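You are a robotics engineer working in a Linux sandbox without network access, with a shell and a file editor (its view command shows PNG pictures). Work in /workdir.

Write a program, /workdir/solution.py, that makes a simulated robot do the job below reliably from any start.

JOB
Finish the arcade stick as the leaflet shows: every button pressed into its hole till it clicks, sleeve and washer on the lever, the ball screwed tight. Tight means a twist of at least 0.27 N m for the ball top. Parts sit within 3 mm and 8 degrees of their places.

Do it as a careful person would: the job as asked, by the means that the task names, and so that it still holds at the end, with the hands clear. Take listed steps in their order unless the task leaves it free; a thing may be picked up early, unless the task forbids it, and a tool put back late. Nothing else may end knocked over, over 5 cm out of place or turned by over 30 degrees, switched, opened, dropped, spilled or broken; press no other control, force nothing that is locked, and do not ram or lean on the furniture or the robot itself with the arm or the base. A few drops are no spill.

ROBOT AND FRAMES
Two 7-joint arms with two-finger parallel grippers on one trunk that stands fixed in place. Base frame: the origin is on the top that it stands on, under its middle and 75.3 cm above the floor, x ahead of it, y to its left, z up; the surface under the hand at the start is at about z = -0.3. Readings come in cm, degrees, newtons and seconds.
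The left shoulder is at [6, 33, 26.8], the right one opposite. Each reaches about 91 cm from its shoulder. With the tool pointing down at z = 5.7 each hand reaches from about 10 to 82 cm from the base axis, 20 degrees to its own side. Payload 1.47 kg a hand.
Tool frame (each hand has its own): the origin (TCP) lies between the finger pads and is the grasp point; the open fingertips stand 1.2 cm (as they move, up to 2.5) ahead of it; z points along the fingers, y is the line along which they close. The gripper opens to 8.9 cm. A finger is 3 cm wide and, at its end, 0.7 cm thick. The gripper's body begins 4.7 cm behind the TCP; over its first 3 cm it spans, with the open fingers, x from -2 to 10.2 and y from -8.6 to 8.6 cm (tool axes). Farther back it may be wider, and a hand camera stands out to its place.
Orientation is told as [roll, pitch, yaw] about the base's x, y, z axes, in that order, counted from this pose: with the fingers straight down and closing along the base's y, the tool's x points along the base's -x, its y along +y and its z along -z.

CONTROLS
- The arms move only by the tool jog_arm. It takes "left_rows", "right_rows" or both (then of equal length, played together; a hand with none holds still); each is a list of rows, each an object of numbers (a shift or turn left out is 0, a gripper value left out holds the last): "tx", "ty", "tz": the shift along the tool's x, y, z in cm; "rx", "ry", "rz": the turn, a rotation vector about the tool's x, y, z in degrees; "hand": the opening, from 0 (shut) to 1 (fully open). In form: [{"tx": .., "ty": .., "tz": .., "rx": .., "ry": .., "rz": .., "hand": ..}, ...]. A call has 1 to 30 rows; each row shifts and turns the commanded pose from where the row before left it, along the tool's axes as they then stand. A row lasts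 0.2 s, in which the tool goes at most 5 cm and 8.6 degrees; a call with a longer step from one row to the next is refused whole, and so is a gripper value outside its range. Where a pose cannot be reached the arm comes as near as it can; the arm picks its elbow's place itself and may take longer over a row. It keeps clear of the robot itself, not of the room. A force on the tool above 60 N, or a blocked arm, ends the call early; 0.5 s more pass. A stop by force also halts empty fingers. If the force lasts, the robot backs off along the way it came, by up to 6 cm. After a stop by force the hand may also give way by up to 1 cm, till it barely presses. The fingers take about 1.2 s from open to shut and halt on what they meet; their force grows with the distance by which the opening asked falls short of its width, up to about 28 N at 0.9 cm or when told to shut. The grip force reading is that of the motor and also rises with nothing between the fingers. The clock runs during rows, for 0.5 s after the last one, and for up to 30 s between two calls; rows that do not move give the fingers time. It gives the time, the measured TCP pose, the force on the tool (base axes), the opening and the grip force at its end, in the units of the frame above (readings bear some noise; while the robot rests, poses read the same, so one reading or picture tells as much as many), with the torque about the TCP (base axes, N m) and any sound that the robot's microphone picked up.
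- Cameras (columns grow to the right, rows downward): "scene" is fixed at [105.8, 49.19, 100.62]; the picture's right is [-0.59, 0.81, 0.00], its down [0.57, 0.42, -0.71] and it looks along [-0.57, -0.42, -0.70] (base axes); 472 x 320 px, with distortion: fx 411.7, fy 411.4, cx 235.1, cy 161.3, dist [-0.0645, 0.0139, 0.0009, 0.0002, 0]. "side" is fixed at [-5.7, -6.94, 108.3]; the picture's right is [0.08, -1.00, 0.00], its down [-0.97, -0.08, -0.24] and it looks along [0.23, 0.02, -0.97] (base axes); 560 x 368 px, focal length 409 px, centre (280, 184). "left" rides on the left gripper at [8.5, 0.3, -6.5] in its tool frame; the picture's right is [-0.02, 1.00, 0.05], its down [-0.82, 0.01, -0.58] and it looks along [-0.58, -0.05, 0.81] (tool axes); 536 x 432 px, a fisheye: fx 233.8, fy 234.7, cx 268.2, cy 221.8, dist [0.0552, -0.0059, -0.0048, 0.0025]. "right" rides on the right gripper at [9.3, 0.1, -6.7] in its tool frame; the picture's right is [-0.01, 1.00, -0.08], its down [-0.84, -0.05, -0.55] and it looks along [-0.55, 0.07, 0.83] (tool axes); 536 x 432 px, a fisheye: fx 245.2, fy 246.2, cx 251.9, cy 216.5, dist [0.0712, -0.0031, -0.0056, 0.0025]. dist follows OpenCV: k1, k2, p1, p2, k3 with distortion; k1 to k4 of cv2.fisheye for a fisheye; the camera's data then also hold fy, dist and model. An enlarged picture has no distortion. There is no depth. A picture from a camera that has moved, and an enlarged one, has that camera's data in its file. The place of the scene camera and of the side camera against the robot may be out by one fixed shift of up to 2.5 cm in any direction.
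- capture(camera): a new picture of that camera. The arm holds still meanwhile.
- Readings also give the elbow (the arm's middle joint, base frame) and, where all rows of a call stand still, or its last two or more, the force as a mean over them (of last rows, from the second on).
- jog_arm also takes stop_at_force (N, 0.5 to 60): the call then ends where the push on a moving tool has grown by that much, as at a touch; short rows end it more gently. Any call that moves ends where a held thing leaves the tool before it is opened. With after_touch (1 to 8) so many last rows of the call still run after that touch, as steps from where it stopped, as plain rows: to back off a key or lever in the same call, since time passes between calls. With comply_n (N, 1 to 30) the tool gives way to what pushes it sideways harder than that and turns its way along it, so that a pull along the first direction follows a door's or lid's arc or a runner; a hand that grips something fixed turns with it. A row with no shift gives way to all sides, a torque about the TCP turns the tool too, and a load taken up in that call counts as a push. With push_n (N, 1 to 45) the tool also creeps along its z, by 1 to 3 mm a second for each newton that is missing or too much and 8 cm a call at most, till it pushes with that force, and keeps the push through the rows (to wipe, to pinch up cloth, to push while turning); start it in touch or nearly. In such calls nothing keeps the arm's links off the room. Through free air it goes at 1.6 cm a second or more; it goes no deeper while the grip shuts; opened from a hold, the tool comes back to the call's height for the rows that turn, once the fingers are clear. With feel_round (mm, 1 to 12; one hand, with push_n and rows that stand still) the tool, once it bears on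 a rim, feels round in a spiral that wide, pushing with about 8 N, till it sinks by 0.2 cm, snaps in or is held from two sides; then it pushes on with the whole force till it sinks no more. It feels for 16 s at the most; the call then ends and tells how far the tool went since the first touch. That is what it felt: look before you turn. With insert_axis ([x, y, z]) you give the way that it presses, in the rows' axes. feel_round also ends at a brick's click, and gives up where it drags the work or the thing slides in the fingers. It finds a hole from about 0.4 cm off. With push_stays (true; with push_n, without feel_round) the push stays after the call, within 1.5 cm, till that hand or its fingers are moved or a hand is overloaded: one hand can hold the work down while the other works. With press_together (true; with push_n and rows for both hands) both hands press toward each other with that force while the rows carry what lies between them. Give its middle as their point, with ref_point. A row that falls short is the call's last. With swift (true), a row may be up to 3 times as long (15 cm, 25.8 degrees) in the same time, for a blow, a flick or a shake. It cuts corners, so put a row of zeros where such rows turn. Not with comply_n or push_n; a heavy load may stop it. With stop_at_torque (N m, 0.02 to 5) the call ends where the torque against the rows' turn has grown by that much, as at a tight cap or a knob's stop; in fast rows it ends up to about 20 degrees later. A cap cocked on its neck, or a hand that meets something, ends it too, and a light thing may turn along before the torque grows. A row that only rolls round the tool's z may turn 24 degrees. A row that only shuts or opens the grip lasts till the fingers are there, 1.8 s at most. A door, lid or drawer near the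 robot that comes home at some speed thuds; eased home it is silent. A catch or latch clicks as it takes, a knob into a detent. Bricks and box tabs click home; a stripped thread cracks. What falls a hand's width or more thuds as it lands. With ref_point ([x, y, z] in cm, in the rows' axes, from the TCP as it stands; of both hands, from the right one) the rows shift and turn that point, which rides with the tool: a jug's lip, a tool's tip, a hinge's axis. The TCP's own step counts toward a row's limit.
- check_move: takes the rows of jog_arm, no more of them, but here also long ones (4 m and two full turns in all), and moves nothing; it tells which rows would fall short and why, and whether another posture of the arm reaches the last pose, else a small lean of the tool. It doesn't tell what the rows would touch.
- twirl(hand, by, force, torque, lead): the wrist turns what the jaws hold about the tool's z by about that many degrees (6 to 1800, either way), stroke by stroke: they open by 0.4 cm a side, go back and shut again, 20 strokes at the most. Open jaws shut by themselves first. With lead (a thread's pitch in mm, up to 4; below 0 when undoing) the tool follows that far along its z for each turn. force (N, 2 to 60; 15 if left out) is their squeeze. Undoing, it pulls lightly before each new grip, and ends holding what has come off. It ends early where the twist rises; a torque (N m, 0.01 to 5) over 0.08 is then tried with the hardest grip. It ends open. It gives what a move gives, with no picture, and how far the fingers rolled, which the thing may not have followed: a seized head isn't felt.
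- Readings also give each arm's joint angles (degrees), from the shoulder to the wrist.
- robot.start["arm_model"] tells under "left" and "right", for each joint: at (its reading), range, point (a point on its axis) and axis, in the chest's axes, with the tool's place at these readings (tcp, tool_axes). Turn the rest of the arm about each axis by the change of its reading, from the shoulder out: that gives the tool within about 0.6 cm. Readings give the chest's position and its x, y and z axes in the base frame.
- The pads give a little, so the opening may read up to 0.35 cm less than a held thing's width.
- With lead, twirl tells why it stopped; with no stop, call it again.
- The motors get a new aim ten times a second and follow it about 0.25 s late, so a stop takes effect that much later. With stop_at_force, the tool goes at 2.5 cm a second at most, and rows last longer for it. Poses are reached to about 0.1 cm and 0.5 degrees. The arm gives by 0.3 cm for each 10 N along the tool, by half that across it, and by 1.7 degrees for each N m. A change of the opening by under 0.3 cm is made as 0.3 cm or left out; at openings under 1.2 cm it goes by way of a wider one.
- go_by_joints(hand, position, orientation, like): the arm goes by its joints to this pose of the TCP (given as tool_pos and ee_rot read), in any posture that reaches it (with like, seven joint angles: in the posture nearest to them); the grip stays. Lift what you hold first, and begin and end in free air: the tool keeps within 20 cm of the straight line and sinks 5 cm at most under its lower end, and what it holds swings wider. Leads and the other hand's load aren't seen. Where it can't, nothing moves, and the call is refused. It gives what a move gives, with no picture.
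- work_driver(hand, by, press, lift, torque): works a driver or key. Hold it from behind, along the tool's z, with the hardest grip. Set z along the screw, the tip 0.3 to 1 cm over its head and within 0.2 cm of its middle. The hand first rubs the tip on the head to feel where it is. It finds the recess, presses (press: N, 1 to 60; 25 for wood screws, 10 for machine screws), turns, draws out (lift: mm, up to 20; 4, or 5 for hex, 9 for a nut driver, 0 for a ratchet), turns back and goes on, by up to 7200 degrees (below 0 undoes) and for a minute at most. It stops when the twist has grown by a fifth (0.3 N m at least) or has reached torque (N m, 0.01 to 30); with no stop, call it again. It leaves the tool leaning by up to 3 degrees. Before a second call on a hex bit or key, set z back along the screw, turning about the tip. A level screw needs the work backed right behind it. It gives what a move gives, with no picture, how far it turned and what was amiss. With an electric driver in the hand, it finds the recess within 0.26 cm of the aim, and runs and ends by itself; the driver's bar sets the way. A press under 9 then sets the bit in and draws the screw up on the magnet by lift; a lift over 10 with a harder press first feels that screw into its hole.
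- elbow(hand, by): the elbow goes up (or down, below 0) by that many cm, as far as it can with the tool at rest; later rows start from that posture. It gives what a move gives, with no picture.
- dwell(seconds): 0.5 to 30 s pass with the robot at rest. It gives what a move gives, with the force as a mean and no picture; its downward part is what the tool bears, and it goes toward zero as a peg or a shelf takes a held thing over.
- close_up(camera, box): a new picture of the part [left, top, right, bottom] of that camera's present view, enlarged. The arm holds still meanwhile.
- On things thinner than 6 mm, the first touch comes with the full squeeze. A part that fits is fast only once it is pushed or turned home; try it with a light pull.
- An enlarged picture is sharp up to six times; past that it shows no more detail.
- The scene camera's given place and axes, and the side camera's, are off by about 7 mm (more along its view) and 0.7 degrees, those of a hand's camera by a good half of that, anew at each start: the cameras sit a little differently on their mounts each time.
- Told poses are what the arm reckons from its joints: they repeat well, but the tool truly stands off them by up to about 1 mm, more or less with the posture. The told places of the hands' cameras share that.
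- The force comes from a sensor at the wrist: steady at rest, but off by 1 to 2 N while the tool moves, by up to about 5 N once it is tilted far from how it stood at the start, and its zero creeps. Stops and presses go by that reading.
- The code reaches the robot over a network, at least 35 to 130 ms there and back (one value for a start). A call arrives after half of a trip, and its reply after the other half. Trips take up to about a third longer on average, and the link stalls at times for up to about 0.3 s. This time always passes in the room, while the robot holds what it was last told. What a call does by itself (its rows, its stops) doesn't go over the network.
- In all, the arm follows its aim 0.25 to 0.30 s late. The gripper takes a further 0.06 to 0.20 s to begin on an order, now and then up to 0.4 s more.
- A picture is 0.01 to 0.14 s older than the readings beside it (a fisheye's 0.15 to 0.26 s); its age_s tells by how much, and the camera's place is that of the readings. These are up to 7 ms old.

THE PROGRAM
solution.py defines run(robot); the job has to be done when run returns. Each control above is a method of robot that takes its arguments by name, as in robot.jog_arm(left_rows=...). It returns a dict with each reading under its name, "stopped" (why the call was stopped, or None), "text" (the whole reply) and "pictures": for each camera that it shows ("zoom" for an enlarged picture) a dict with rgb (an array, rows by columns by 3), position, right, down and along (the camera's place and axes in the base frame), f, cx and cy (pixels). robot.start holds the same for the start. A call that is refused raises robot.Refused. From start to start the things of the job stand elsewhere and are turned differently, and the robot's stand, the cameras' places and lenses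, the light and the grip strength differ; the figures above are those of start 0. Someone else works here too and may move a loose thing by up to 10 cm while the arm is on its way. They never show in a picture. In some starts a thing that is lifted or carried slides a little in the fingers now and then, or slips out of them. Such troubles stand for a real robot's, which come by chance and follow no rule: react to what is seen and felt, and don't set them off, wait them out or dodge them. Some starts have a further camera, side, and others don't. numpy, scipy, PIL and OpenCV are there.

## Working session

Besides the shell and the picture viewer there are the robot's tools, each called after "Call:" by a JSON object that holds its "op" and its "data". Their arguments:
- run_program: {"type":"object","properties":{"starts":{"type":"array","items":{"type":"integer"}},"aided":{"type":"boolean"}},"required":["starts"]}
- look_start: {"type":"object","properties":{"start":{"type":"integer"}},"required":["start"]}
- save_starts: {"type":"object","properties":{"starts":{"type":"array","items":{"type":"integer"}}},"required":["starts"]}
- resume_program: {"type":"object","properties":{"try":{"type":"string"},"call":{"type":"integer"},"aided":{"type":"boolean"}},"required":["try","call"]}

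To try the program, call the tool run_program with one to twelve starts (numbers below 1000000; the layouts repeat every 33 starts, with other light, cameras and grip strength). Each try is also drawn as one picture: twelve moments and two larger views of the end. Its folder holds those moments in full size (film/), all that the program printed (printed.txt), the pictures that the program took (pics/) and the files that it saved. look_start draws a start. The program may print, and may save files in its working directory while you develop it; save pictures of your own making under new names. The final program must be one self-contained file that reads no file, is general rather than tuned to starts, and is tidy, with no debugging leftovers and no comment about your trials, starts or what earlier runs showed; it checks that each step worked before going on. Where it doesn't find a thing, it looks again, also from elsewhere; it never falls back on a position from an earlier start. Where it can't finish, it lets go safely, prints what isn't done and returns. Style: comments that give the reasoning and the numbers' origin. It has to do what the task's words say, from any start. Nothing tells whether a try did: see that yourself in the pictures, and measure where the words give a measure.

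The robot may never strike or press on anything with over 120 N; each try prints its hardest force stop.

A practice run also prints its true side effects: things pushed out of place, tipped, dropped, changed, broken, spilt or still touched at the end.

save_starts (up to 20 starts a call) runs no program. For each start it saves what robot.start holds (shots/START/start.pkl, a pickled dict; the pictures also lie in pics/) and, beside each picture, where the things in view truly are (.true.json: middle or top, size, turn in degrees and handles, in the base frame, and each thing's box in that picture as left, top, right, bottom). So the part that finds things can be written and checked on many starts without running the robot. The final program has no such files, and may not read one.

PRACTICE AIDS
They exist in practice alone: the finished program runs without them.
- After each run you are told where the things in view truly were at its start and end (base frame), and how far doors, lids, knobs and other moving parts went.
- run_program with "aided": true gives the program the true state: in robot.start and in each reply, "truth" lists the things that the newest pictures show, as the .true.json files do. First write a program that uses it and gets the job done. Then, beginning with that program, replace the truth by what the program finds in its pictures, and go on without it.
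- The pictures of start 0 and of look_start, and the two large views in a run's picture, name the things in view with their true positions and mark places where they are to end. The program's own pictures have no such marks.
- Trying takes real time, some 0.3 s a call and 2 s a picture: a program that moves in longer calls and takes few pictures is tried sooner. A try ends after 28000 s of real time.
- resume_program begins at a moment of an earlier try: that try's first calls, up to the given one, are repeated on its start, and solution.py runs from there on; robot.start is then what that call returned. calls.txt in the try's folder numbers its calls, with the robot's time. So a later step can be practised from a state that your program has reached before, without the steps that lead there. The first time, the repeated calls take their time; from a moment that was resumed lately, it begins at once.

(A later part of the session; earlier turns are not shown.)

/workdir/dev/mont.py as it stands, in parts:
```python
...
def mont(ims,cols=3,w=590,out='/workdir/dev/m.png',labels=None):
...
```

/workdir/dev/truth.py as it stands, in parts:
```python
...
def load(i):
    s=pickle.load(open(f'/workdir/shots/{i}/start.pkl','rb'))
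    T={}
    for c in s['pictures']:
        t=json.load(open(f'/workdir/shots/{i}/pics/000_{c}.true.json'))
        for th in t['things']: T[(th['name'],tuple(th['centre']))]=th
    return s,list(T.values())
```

View /workdir/dev/m.png

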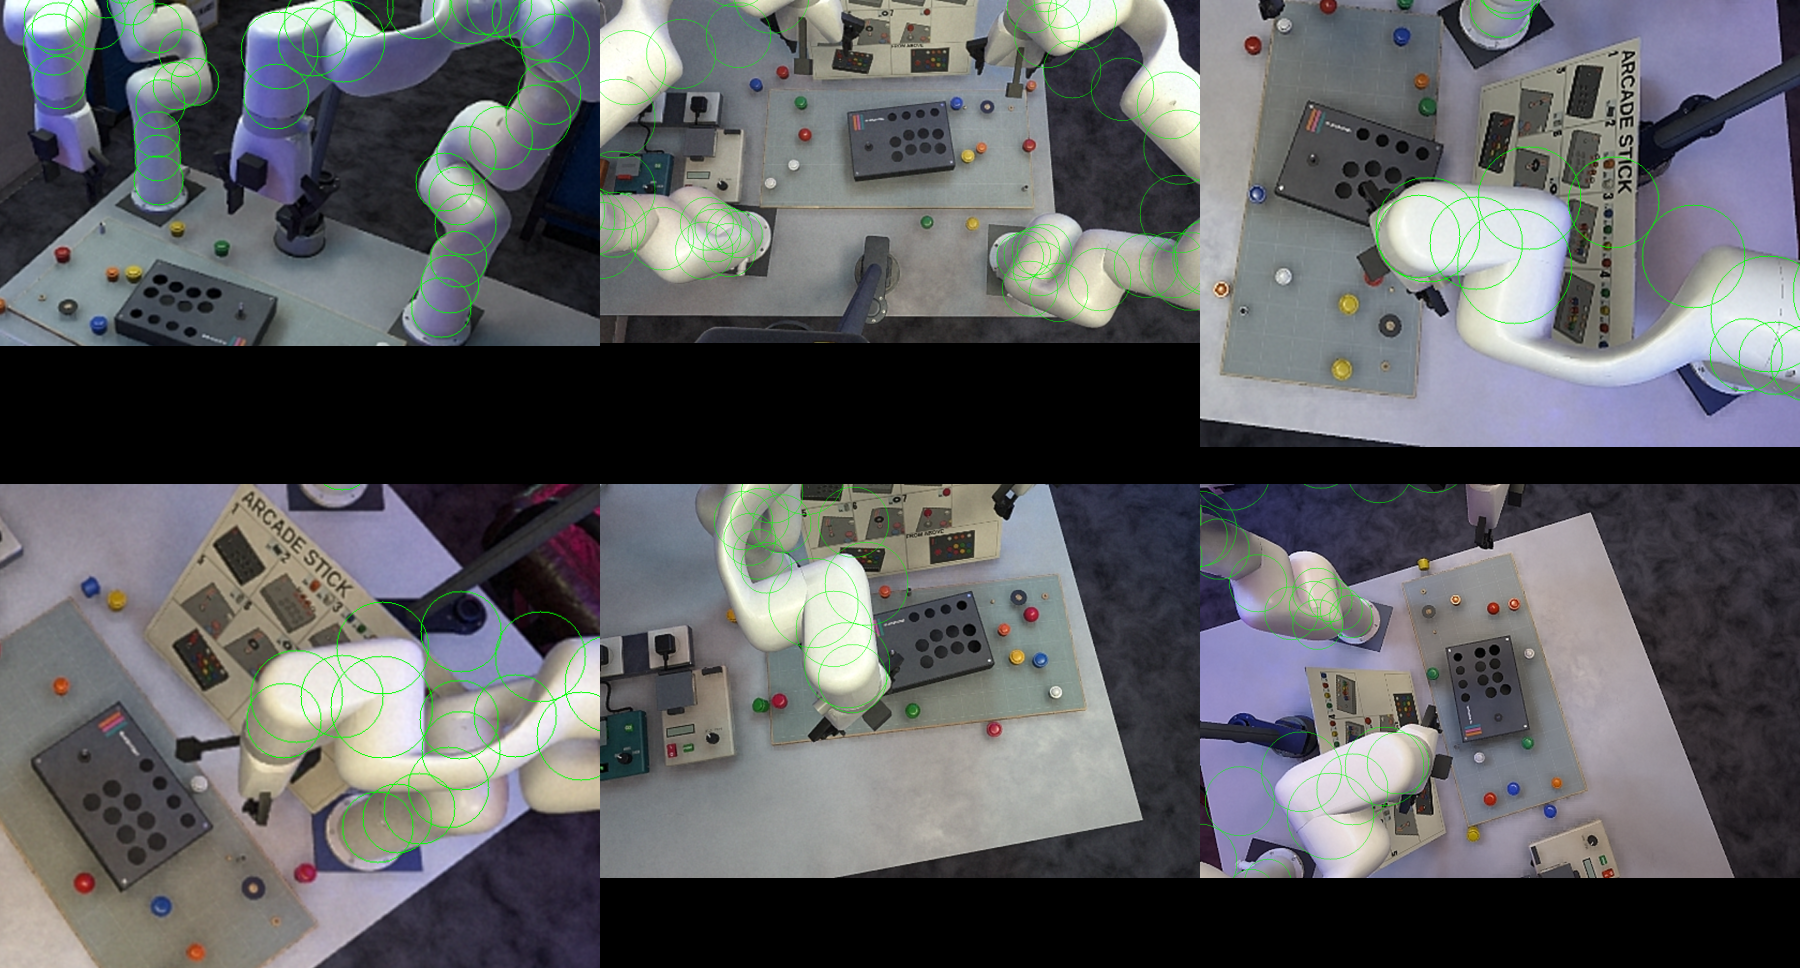

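```bash
cd /workdir && ls -la . dev runs && cat dev/base0.py
```

```text
.:
total 40
drwxr-xr-x  7 agent agent 4096 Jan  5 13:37 .
drwxr-xr-x 22 root  root  4096 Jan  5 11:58 ..
drwxr-xr-x  2 agent agent 4096 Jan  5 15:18 dev
drwxr-xr-x  2 agent agent 4096 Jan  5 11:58 pics
drwxr-xr-x 11 agent agent 4096 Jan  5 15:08 runs
drwxr-xr-x 35 agent agent 4096 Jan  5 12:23 shots
-rw-r--r--  1 agent agent 7229 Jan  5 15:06 solution.py
drwxr-xr-x  3 agent agent 4096 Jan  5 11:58 start0

dev:
total 4012
drwxr-xr-x 2 agent agent    4096 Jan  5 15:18 .
drwxr-xr-x 7 agent agent    4096 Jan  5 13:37 ..
-rw-r--r-- 1 agent agent    2306 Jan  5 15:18 armfit.py
-rw-r--r-- 1 agent agent    3730 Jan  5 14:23 ba0.py
-rw-r--r-- 1 agent agent    5109 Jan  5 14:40 base0.py
-rw-r--r-- 1 agent agent 2228425 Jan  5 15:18 m.png
-rw-r--r-- 1 agent agent 1834284 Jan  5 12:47 m2.png
-rw-r--r-- 1 agent agent     873 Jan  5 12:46 mont.py
-rw-r--r-- 1 agent agent     320 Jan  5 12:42 truth.py
-rw-r--r-- 1 agent agent     512 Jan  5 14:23 x3.npy
-rw-r--r-- 1 agent agent     512 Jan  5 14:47 x3b.npy

runs:
total 44
drwxr-xr-x 11 agent agent 4096 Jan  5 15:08 .
drwxr-xr-x  7 agent agent 4096 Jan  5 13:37 ..
drwxr-xr-x  3 agent agent 4096 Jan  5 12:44 003_start5
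drwxr-xr-x  4 agent agent 4096 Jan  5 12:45 004_start5
drwxr-xr-x  4 agent agent 4096 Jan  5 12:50 005_start3
drwxr-xr-x  4 agent agent 4096 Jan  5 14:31 006_start3
drwxr-xr-x  4 agent agent 4096 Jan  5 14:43 007_start3
drwxr-xr-x  4 agent agent 4096 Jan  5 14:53 008_start3
drwxr-xr-x  4 agent agent 4096 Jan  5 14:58 009_start1025
drwxr-xr-x  4 agent agent 4096 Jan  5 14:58 009_start32
drwxr-xr-x  4 agent agent 4096 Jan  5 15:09 010_start17
import numpy as np, cv2, pickle, time, os, sys
from scipy.spatial.transform import Rotation as Rot
R0=np.diag([-1.,1,-1])
def Rz(a): return Rot.from_euler('z',a,degrees=True).as_matrix()
def Ry(a): return Rot.from_euler('y',a,degrees=True).as_matrix()
def Rx(a): return Rot.from_euler('x',a,degrees=True).as_matrix()
def down(yaw,lean=0): return Rz(yaw)@R0@Ry(lean)
def project(c,P):
    P=np.atleast_2d(P); R=np.array([c['right'],c['down'],c['along']]); q=(P-np.array(c['position']))@R.T
    f=c['f']; fy=c.get('fy',f); m=c.get('model')
    if m=='fisheye':
        r=np.hypot(q[:,0],q[:,1])+1e-9; th=np.arctan2(r,q[:,2]); k=c['dist']; t2=th*th
        d=th*(1+t2*(k[0]+t2*(k[1]+t2*(k[2]+t2*k[3]))))/r; x,y=q[:,0]*d,q[:,1]*d
    else:
        x,y=q[:,0]/q[:,2],q[:,1]/q[:,2]
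        if m=='radial':
            k1,k2,p1,p2,k3=c['dist']; r2=x*x+y*y; g=1+r2*(k1+r2*(k2+r2*k3))
            x,y=x*g+2*p1*x*y+p2*(r2+2*x*x),y*g+p1*(r2+2*y*y)+2*p2*x*y
    return np.c_[c['cx']+f*x,c['cy']+fy*y]
class Bot:
    def __init__(s,robot):
        s.r=robot; s.st=dict(robot.start); s.log=[]; s.cams={k:{a:b for a,b in v.items() if a!='rgb'} for k,v in robot.start.get('pictures',{}).items()}
        s.mount={}
        for h in('left','right'):
            if h not in s.cams: s.cams[h]={a:b for a,b in robot.capture(camera=h)['pictures'][h].items() if a!='rgb'}
        if 'left_tool_pos' not in s.st: s.call('dwell',seconds=.5)
        for h in('left','right'):
            p,R=s.pose(h); c=s.cams[h]; s.mount[h]=(R.T@(c['position']-p),R.T@np.array([c['right'],c['down'],c['along']]).T)
        s.truth=robot.start.get('truth'); s.cmd={h:s.pose(h) for h in s.mount}
    def pose(s,h): return np.array(s.st[h+'_tool_pos']),Rot.from_euler('xyz',s.st[h+'_ee_rot'],degrees=True).as_matrix()@R0
    def call(s,name,v=False,**k):
        t=time.time(); r=getattr(s.r,name)(**k); s.st.update(r)
        if r.get('truth'): s.truth=r['truth']
        if v:
            h=k.get('hand') or ('left' if 'left_rows' in k else 'right' if 'right_rows' in k else v)
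            extra=[l for l in r['text'].split('\n') if not l.startswith(('left_','right_','chest','time_s','left joints','right joints','stopped in'))]
            print(name,'t=%.1f'%s.st['time_s'],'(%.1fs)'%(time.time()-t),*[s.st[h+x] for x in('_tool_pos','_ee_rot','_wrist_force','_torque','_grip_width','_gripper_force')],(r['stopped'] or '')[:75],extra or '')
        return r
    def rows(s,h,p,R,hand=None,step=4.5,turn=8):
        p0,Q=s.cmd[h]; p=np.array(p,float); w=Rot.from_matrix(Q.T@R).as_rotvec(degrees=True)
        if np.linalg.norm(w)>5 and abs(w[2])>.7*np.linalg.norm(w):
            j=s.st[h+'_joint angles'][6]+w[2]*(1 if h=='right' else -1)
            if abs(j)>170: w=w-w/np.linalg.norm(w)*360
        n=int(max(1,np.ceil(np.linalg.norm(p-p0)/step),np.ceil(np.linalg.norm(w)/turn))); out=[]
        for i in range(n):
            d=Q.T@(p-p0)/n; row=dict(zip(('tx','ty','tz','rx','ry','rz'),map(float,[*d,*(w/n)])))
            if hand is not None: row['hand']=hand
            out.append(row); Q=Q@Rot.from_rotvec(w/n,degrees=True).as_matrix()
        return out
    def move(s,h,p,R=None,hand=None,v=False,step=4.5,**k):
        if R is None: R=s.cmd[h][1]
        rows=s.rows(h,p,R,hand,step)+[{'tz':0}]*k.pop('rest',0)
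        for i in range(0,len(rows),30):
            r=s.jog(h,rows[i:i+30],v,**k)
            if r['stopped']: break
        return r
    def jog(s,h,rows,v=True,**k):
        r=s.call('jog_arm',v,**{h+'_rows':rows},**k); p,R=s.cmd[h]; p0=p
        for w in rows:
            p=p+R@[w.get(a,0) for a in('tx','ty','tz')]; R=R@Rot.from_rotvec([w.get(a,0) for a in('rx','ry','rz')],degrees=True).as_matrix()
        s.cmd[h]=(p,R)
        if 'push_n' in k or 'comply_n' in k or 'stop_at_torque' in k: s.cmd[h]=s.pose(h)
        elif r['stopped']:
            d=(p-p0)/(np.linalg.norm(p-p0)+1e-9); s.cmd[h]=(p0+d*(d@(s.pose(h)[0]-p0)),R)
        if 'out of reach' in r['text']: print([l for l in r['text'].split('\n') if 'out of reach' in l]); s.cmd[h]=s.pose(h)
        return r
    def cam(s,h):
        c=dict(s.cams[h])
        if h in s.mount:
            p,R=s.pose(h); t,M=s.mount[h]; c['position']=p+R@t; c['right'],c['down'],c['along']=(R@M).T
        return c
    def snap(s,h,tag=''):
        r=s.call('capture',camera=h); return s.keep(h,r['pictures'][h],tag,r)
    def keep(s,h,p,tag,r):
        p=dict(p,tag=tag,cam=h,truth=r.get('truth'),state={k:v for k,v in s.st.items() if k.startswith(('left_','right_'))}); s.log.append(p); return p
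    def zoom(s,h,P,rad,tag=''):
        c=s.cam(h); u=project(c,np.array(P))[0]; r=c['f']*rad/np.linalg.norm(np.array(P)-c['position'])
        try: r=s.call('close_up',camera=h,box=[int(a) for a in np.clip([u[0]-r,u[1]-r,u[0]+r,u[1]+r],0,[536,432]*2 if h in s.mount else [472,320]*2 if h=='scene' else [560,368]*2)])
        except s.r.Refused as e: print('refused',e); return
        return s.keep(h,r['pictures']['zoom'],tag,r)
    def save(s): pickle.dump(s.log,open('log.pkl','wb'))
    def thing(s,name,T=None): return [t for t in (T or s.truth) if name in t['name']]
```

```bash
cd /workdir && cat dev/truth.py dev/mont.py dev/ba0.py && cat dev/armfit.py
```

```text
import json,glob,pickle,numpy as np
def load(i):
    s=pickle.load(open(f'/workdir/shots/{i}/start.pkl','rb'))
    T={}
    for c in s['pictures']:
        t=json.load(open(f'/workdir/shots/{i}/pics/000_{c}.true.json'))
        for th in t['things']: T[(th['name'],tuple(th['centre']))]=th
    return s,list(T.values())
import cv2,numpy as np,sys
def mont(ims,cols=3,w=590,out='/workdir/dev/m.png',labels=None):
    ims=[cv2.imread(a) if isinstance(a,str) else a for a in ims]
    ims=[cv2.resize(a,(w,int(round(a.shape[0]*w/a.shape[1]))),interpolation=cv2.INTER_CUBIC if w>a.shape[1] else cv2.INTER_AREA) for a in ims]
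    h=max(a.shape[0] for a in ims)
    ims=[np.pad(a,((0,h-a.shape[0]),(0,0),(0,0))) for a in ims]
    if labels:
        for a,l in zip(ims,labels): cv2.putText(a,str(l),(3,14),cv2.FONT_HERSHEY_SIMPLEX,0.45,(0,0,0),3); cv2.putText(a,str(l),(3,14),cv2.FONT_HERSHEY_SIMPLEX,0.45,(0,255,255),1)
    while len(ims)%cols: ims.append(np.zeros_like(ims[0]))
    cv2.imwrite(out,np.vstack([np.hstack(ims[i:i+cols]) for i in range(0,len(ims),cols)]))
if __name__=='__main__':
    mont(sys.argv[3:],int(sys.argv[1]),int(sys.argv[2]),labels=[a.split('/')[-1] for a in sys.argv[3:]])
import sys; sys.path.insert(0,'/workdir/dev')
from base0 import *; from mont import mont
from scipy.optimize import least_squares
np.set_printoptions(precision=3,suppress=True,linewidth=160)
def fixed(c,fix,off=-0.5,fs=0):
    R=np.array([c['right'],c['down'],c['along']]); d=dict(c); d['position']=c['position']+R.T@fix[:3]
    d['right'],d['down'],d['along']=Rot.from_rotvec(fix[3:6],degrees=True).as_matrix()@R
    d['cx']=c['cx']+off; d['cy']=c['cy']+off; d['f']=c['f']*(1+fs); d['fy']=c.get('fy',c['f'])*(1+fs)
    return d
def edges(c,P,N,reach,pol):
    img=c.setdefault('_b',None)
    img=cv2.GaussianBlur(c['rgb'].astype('f4'),(0,0),0.8)
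    uv=project(c,P); T=np.cross(N,[0,0,1]); d=project(c,P+.01*T)-uv; d/=np.linalg.norm(d,axis=1)[:,None]; n=d[:,::-1]*[1,-1]
    n*=np.sign(((project(c,P+.01*N)-uv)*n).sum(1))[:,None]
    st=np.arange(-reach-1,reach+1.01,.5)
    S=sum(cv2.remap(img,(uv[:,None]+st[None,:,None]*n[:,None]+k*d[:,None]).astype('f4'),None,cv2.INTER_LINEAR) for k in(-1,0,1))/3
    G=S[:,2:]-S[:,:-2]; M=np.where(pol[:,None]==0,np.linalg.norm(G,axis=2)/1.7,G.mean(2)*pol[:,None])
    k=M[:,1:-1].argmax(1)+1; i=np.arange(len(k)); a,b,e=M[i,k-1],M[i,k],M[i,k+1]
    t=st[k+1]+.25*np.clip((a-e)/(a-2*b+e-1e-6),-1,1)
    H,W=img.shape[:2]; ok=(b>2.5)&(b>=a)&(b>=e)&(uv.min(1)>reach+2)&(uv[:,0]<W-reach-3)&(uv[:,1]<H-reach-3)
    return uv+t[:,None]*n,n,ok,b
H0=np.array([[-1.3,6.05],[2.1,6.05],[5.65,6.05],[9.15,6.05],[-1.3,-.4],[2.1,.9],[5.65,.9],[9.15,.33],[-1.3,-4.1],[2.1,-2.8],[5.65,-2.8],[9.15,-3.37],[-7.8,-.92]])
def model(m):
    H=m[:26].reshape(13,2); P=[];N=[];pol=[]
    a=np.linspace(0,2*np.pi,24,endpoint=False); ring=np.c_[np.cos(a),np.sin(a),0*a]
    for i,h in enumerate(H): P.append(np.r_[h,0]+ring*m[26+(i>=4)+(i==12)]); N.append(ring); pol+=[1]*24
    def rect(x0,x1,y0,y1,nx,ny,p):
        for (A,B,n,k) in(((x0,y0),(x1,y0),(0,-1),nx),((x0,y1),(x1,y1),(0,1),nx),((x0,y0),(x0,y1),(-1,0),ny),((x1,y0),(x1,y1),(1,0),ny)):
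            t=(np.arange(k)+.5)/k; P.append(np.c_[np.outer(1-t,A)+np.outer(t,B),0*t]); N.append(np.tile([*n,0.],(k,1))); pol.extend([p]*k)
    for j in range(3): rect(m[29]+j*m[30],m[29]+j*m[30]+m[31],m[32],m[33],1,6,0)
    rect(-m[34],m[34],-m[35],m[35],24,16,1)
    return np.vstack(P),np.vstack(N),np.array(pol)
m0=np.r_[H0.ravel(),1.1,1.4,1.03,-10.75,.86,.62,3.78,7.62,12.2,8.4]
def run(V,x0,free=True):
    x=x0.copy()
    def world(x):
        P,N,pol=model(x[12:]); R=Rz(x[3]); return P@R.T+x[:3],N@R.T,pol
    for reach in (10,6,3,2,2):
        P,N,pol=world(x); obs=[]
        for c in V:
            d=fixed(c,x[4:10],x[10],x[11]); q,n,ok,b=edges(d,P,N,max(1.5,reach*c['f']/450),pol)
            ok[-80:]&=((d['position']-P[-80:])*N[-80:]).sum(1)<-1
            obs.append((q,n,ok,np.minimum(b/8,1)))
        def res(x):
            P=world(x)[0]
            return np.concatenate([((project(fixed(c,x[4:10],x[10],x[11]),P[ok])-q[ok])*n[ok]).sum(1)*w[ok] for c,(q,n,ok,w) in zip(V,obs)]+[x[4:10]*.5,[x[11]*(1 if free else 1e4)],(x[12:]-m0)*(30 if reach>5 else .1),[(x[10]+.5)*(30 if reach>5 else .1)]])
        r=least_squares(res,x,loss='soft_l1',f_scale=.3); x=r.x
        print(reach,np.median(abs(r.fun)),x[:12])
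    P=world(x)[0]
    for c,(q,n,ok,w) in zip(V,obs):
        f=lambda d:((project(fixed(c,x[4:10],x[10],x[11]),P[ok]+d)-q[ok])*n[ok]).sum(1)*w[ok]
        r=least_squares(f,np.zeros(3),loss='soft_l1',f_scale=.3); print(ok.sum(),r.x,np.median(abs(r.fun)).round(3),end=' | ')
    return x
if __name__=='__main__':
    L=pickle.load(open('/workdir/runs/005_start3/log.pkl','rb'))
    x=run(L[:16],np.r_[53.35,5.7,4.35,94,np.zeros(6),-.5,0,m0],False)
    print(); print(x[12:38].reshape(13,2)); print(x[38:]); np.save('/workdir/dev/x3.npy',x)
import sys; sys.path.insert(0,'/workdir/dev')
from base0 import *; from mont import mont; from truth import *; from ba0 import fixed
from scipy.optimize import least_squares
S=[(0,0,0,-22,5.6),(0,0,0,-16,5.2),(1,0,0,-10,5),(1,0,1,-3,5.2),(1,0,5,0,5),(2,0,9,0,5),(2,0,8,6,5),(2,0,4,12,5),(2,0,0,18,4.8),(3,1,0,22,4.6),(3,4,1,28,4.8),(3,5.25,4,29.3,4.5),
(4,5.25,8,29.3,4.5),(4,2,7,35,4.5),(4,-1.5,3,41,4.4),(4,-2.5,0,46,4.2),(5,-2.5,3,51,4),(5,-2.5,6,57,3.8),(5,-2.5,5,63.5,4.5),(6,-2.5,-1,63.5,4.8),(6,-6,0,63.5,4),(6,-10.1,0,64,4.5),(6,-10.1,0,70,4)]
def draw(i,cam):
    s,_=load(i); c=s['pictures'][cam]; T=[t for t in json.load(open(f'/workdir/shots/{i}/pics/000_{cam}.true.json'))['things'] if 'case' not in t['name'] and 'box' in t]
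    P=np.array([t['centre'] for t in T]); B=np.array([t['box'] for t in T]); U=(B[:,:2]+B[:,2:])/2
    fx=least_squares(lambda f:np.r_[(project(fixed(c,f,0),P)-U).ravel(),f*.3],np.zeros(6),loss='soft_l1').x; c=fixed(c,fx,0)
    im=cv2.resize(c['rgb'][...,::-1],None,fx=2,fy=2,interpolation=cv2.INTER_CUBIC)
    for h,k in s['arm_model'].items():
        R=np.eye(3); t=np.zeros(3); F=[(R,t)]
        for p,a,q in zip(np.array(k['point']),np.array(k['axis']),k['at']):
            M=Rot.from_rotvec(-a*q,degrees=True).as_matrix(); t=t+R@(p-M@p); R=R@M; F.append((R,t))
        for j,x,y,z,r in S:
            R,t=F[j]; X=R.T@(np.array([x,y*(1 if h=="right" else -1),z])+k['point'][0]-t)+s['chest position']; d=(X-c['position'])@c['along']
            u=project(c,X)[0]*2
            if abs(u).max()<3000: cv2.circle(im,tuple(map(int,u)),int(2*r*c['f']/d),(0,255,0),1)
        Rt=np.array(k['tool_axes']).T; p=np.array(k['tcp'])+s['chest position']
        for lo,hi in []:
            C=np.array([[x,y,z] for x in(lo[0],hi[0]) for y in(lo[1],hi[1]) for z in(lo[2],hi[2])]); u=(project(c,C@Rt.T+p)*2).astype(int)
            for a in range(8):
                for b in(1,2,4):
                    if not a&b: cv2.line(im,tuple(map(int,u[a])),tuple(map(int,u[a|b])),(0,0,255),1)
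    return im
BOX=[((-1.5,4.45,-3),(1.5,5.15,1.2)),((-1.5,-5.15,-3),(1.5,-4.45,1.2)),((-2,-8.6,-7.7),(10.2,8.6,-4.7))]
if __name__=='__main__': mont([draw(0,'scene')[:400,250:],draw(0,'side')[:640],draw(14,'side')[200:,400:],draw(1,'side')[:500,500:],draw(26,'side'),draw(28,'side')],3,600)
```

View /workdir/start0/pics/000_scene.png

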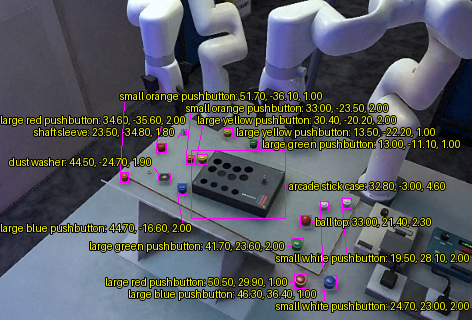

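```bash
cd /workdir && python3 dev/mont.py 4 472 $(for i in 1 2 5 8 10 16 22 24 26 28 29 30; do echo shots/$i/pics/000_scene.png; done) && sed -n '/^def run/,$p' solution.py | head -60; python3 -c "
import sys; sys.path.insert(0,'dev')
from truth import *
s,T=load(5)
for t in T: print(t)
print(s['arm_model']['left'])
"
```

```text
def run(robot):
    b=Bot(robot)
    K={h:Kin(robot.start['arm_model'][h],np.array(robot.start['chest position'])) for h in('left','right')}
    for h in K: b.move(h,b.pose(h)[0]*[1,1,0]+[0,0,40])
    def go(h,p,R):
        q=np.array(b.st[h+'_joint angles']); q[2]=0; q=K[h].ik(np.array(p,float),R,q)
        try: b.call('go_by_joints',False,hand=h,position=list(map(float,p)),orientation=Rot.from_matrix(R@R0).as_euler('xyz',degrees=True).tolist(),like=q.tolist())
        except robot.Refused as e: print('refused',e)
        b.cmd[h]=b.pose(h)
    go('right',[20,-60,42],down(-90))
    C=b.cams['scene']['position']
    for h in ('left','right'):
        p=np.array([48,12.,22]); v=p+[0,0,9]-C; v/=np.linalg.norm(v); z=-np.array([0,0,1.]); z-=v*(v@z); z/=np.linalg.norm(z); w=np.cross(v,z)
        for R,ops in ((np.c_[w,v,z],[.4]),(np.c_[v,-w,z],[0,.4,1] if h=='left' else [.4])):
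            go(h,p,R)
            for o in ops:
                b.jog(h,[{'hand':o}],False); b.zoom('scene',p-z*8,14,h)
        b.move(h,p+[0,0,14]); s=1 if h=='left' else -1
        go(h,[62,33*s*.3,18],down(s*150)); b.snap('side'); b.snap('scene')
        b.move(h,[55,33*s*.3,36]); go(h,[20,60*s,42],down(90*s))
    b.save()
{'name': 'arcade stick case', 'centre': [60.2, 14.8, 4.5], 'size': [23.7, 16.3, 7.4], 'yaw': 100.0, 'tilt': 0, 'foot_top_z': [0.8, 8.2], 'box': [273, 131, 361, 220]}
{'name': 'shaft sleeve', 'centre': [49.7, 32.7, 1.9], 'size': [1.2, 1.2, 2.2], 'yaw': 32.0, 'tilt': 0, 'foot_top_z': [0.8, 3.0]}
{'name': 'dust washer', 'centre': [46.4, 33.8, 2.0], 'size': [3.4, 3.4, 0.2], 'yaw': -65.0, 'tilt': 0, 'foot_top_z': [1.9, 2.1], 'box': [379, 201, 391, 212]}
{'name': 'large red pushbutton', 'centre': [69.5, -19.2, 1.2], 'size': [3.0, 3.0, 2.5], 'yaw': 63.0, 'tilt': 0, 'foot_top_z': [-0.1, 2.4], 'box': [238, 102, 247, 112]}
{'name': 'large yellow pushbutton', 'centre': [50.4, -15.1, 1.3], 'size': [3.0, 3.0, 2.5], 'yaw': -70.0, 'tilt': 84, 'foot_top_z': [-0.3, 2.9], 'box': [292, 88, 302, 98]}
{'name': 'large green pushbutton', 'centre': [46.5, 17.9, 2.1], 'size': [3.0, 3.0, 2.5], 'yaw': 14.0, 'tilt': 0, 'foot_top_z': [0.8, 3.3], 'box': [353, 159, 363, 170]}
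{'name': 'large blue pushbutton', 'centre': [72.9, -7.7, 2.1], 'size': [3.0, 3.0, 2.5], 'yaw': -1.0, 'tilt': 0, 'foot_top_z': [0.8, 3.3], 'box': [244, 131, 253, 141]}
{'name': 'large blue pushbutton', 'centre': [57.2, 39.4, 2.1], 'size': [3.0, 3.0, 2.5], 'yaw': 96.0, 'tilt': 0, 'foot_top_z': [0.8, 3.3], 'box': [360, 233, 371, 244]}
{'name': 'large red pushbutton', 'centre': [61.7, -8.0, 2.1], 'size': [3.0, 3.0, 2.5], 'yaw': 17.0, 'tilt': 0, 'foot_top_z': [0.8, 3.3], 'box': [273, 116, 283, 126]}
{'name': 'large yellow pushbutton', 'centre': [70.6, 40.8, 2.1], 'size': [3.0, 3.0, 2.5], 'yaw': -147.0, 'tilt': 0, 'foot_top_z': [0.8, 3.3], 'box': [324, 259, 335, 270]}
{'name': 'large green pushbutton', 'centre': [73.4, 24.2, 2.1], 'size': [3.0, 3.0, 2.5], 'yaw': 61.0, 'tilt': 0, 'foot_top_z': [0.8, 3.3], 'box': [289, 215, 299, 225]}
{'name': 'small white pushbutton', 'centre': [57.7, 29.5, 2.1], 'size': [2.4, 2.4, 2.5], 'yaw': -97.0, 'tilt': 0, 'foot_top_z': [0.8, 3.3], 'box': [342, 207, 351, 215]}
{'name': 'small orange pushbutton', 'centre': [81.1, -17.0, 1.2], 'size': [2.4, 2.4, 2.5], 'yaw': -78.0, 'tilt': 0, 'foot_top_z': [-0.1, 2.4], 'box': [211, 121, 219, 130]}
{'name': 'small orange pushbutton', 'centre': [55.5, 43.2, 2.1], 'size': [2.4, 2.4, 2.5], 'yaw': 26.0, 'tilt': 0, 'foot_top_z': [0.8, 3.3], 'box': [373, 243, 382, 251]}
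{'name': 'small white pushbutton', 'centre': [49.2, -20.7, 1.3], 'size': [2.4, 2.4, 2.5], 'yaw': 145.0, 'tilt': 138, 'foot_top_z': [-0.7, 3.4], 'box': [288, 75, 296, 84]}
{'name': 'ball top', 'centre': [35.9, 45.6, 1.5], 'size': [3.2, 3.2, 3.1], 'yaw': -41.0, 'tilt': 0, 'foot_top_z': [-0.1, 3.0], 'box': [429, 219, 440, 230]}
{'at': [94.62, -47.27, -58.12, 112.63, -38.61, 95.55, -137.13], 'range': [[-175.0, 175.0], [-116.0, 118.0], [-175.0, 175.0], [-3.0, 181.0], [-175.0, 175.0], [-95.0, 178.0], [-175.0, 175.0]], 'point': [[6.0, 33.0, 0.0], [6.0, 33.0, 0.0], [7.73, 54.45, 19.88], [12.03, 52.22, 21.92], [39.95, 33.08, 31.25], [39.95, 33.08, 31.25], [45.52, 27.9, 21.55]], 'axis': [[0.0, 0.0, -1.0], [0.9967, -0.0806, 0.0], [-0.0592, -0.7322, -0.6785], [0.5728, 0.5318, -0.6238], [-0.7318, 0.6746, -0.0969], [0.678, 0.735, -0.0035], [0.0022, 0.0027, 1.0]], 'slides': [False, False, False, False, False, False, False], 'tcp': [45.48, 27.86, 6.57], 'tool_axes': [[-1.0, -0.0031, 0.0022], [-0.0031, 1.0, -0.0027], [-0.0022, -0.0027, -1.0]]}
```

View /workdir/dev/m.png

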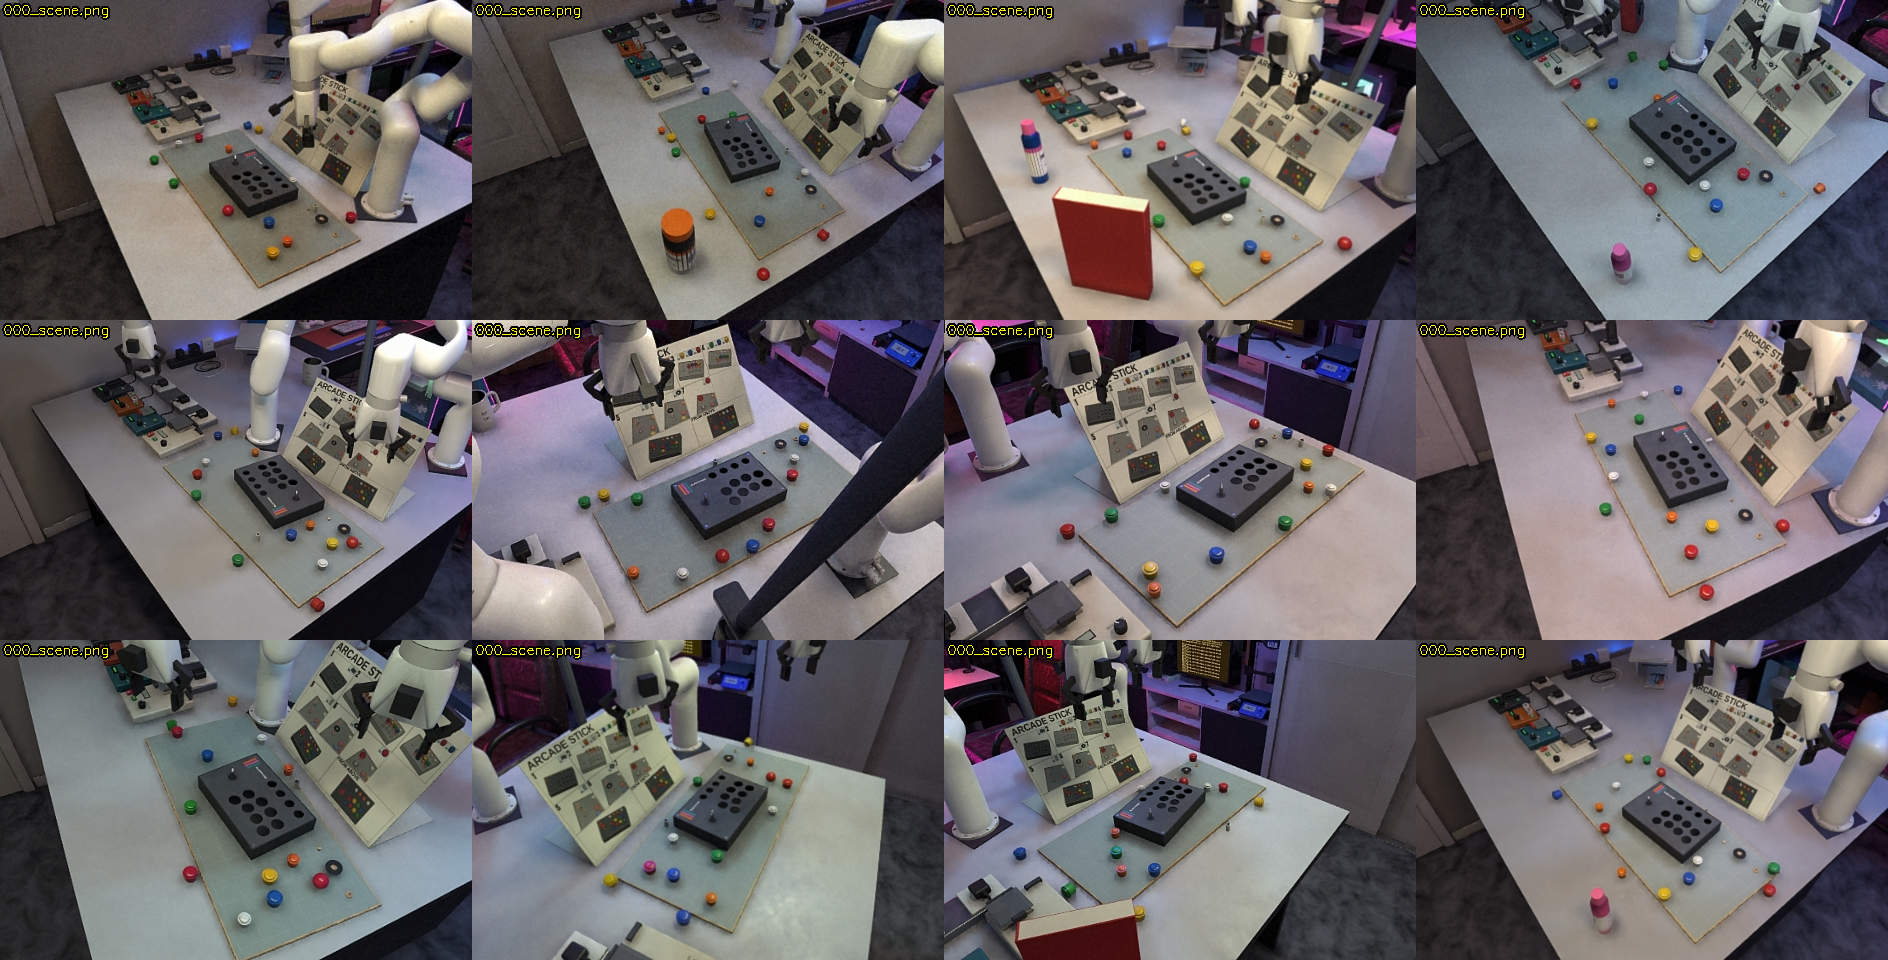

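```bash
cd /workdir && python3 -c "
import sys,pickle; sys.path.insert(0,'dev')
from mont import mont
L=pickle.load(open('runs/005_start3/log.pkl','rb'))
idx=[12,13]+list(range(20,38))
mont([L[i]['rgb'][...,::-1].copy() for i in idx],5,340,labels=[str(i)+' '+L[i]['tag'] for i in idx])
"; ls runs/010_start17/film; head -20 runs/010_start17/calls.txt | cut -c1-200
```

```text
00_0s.png
01_5s.png
02_11s.png
03_16s.png
04_22s.png
05_22s.png
06_33s.png
07_41s.png
08_47s.png
09_47s.png
10_53s.png
11_53s.png
1 1.0 s jog_arm
2 2.2 s jog_arm
3 5.2 s go_by_joints
4 8.9 s go_by_joints
5 10.6 s jog_arm
6 10.6 s close_up
7 13.2 s go_by_joints
8 14.6 s jog_arm
9 14.7 s close_up
10 16.1 s jog_arm
11 16.1 s close_up
12 17.8 s jog_arm
13 17.8 s close_up
14 19.2 s jog_arm
15 21.9 s go_by_joints
16 22.0 s capture
17 22.1 s capture
18 23.7 s jog_arm
19 27.4 s go_by_joints
20 33.3 s go_by_joints
```

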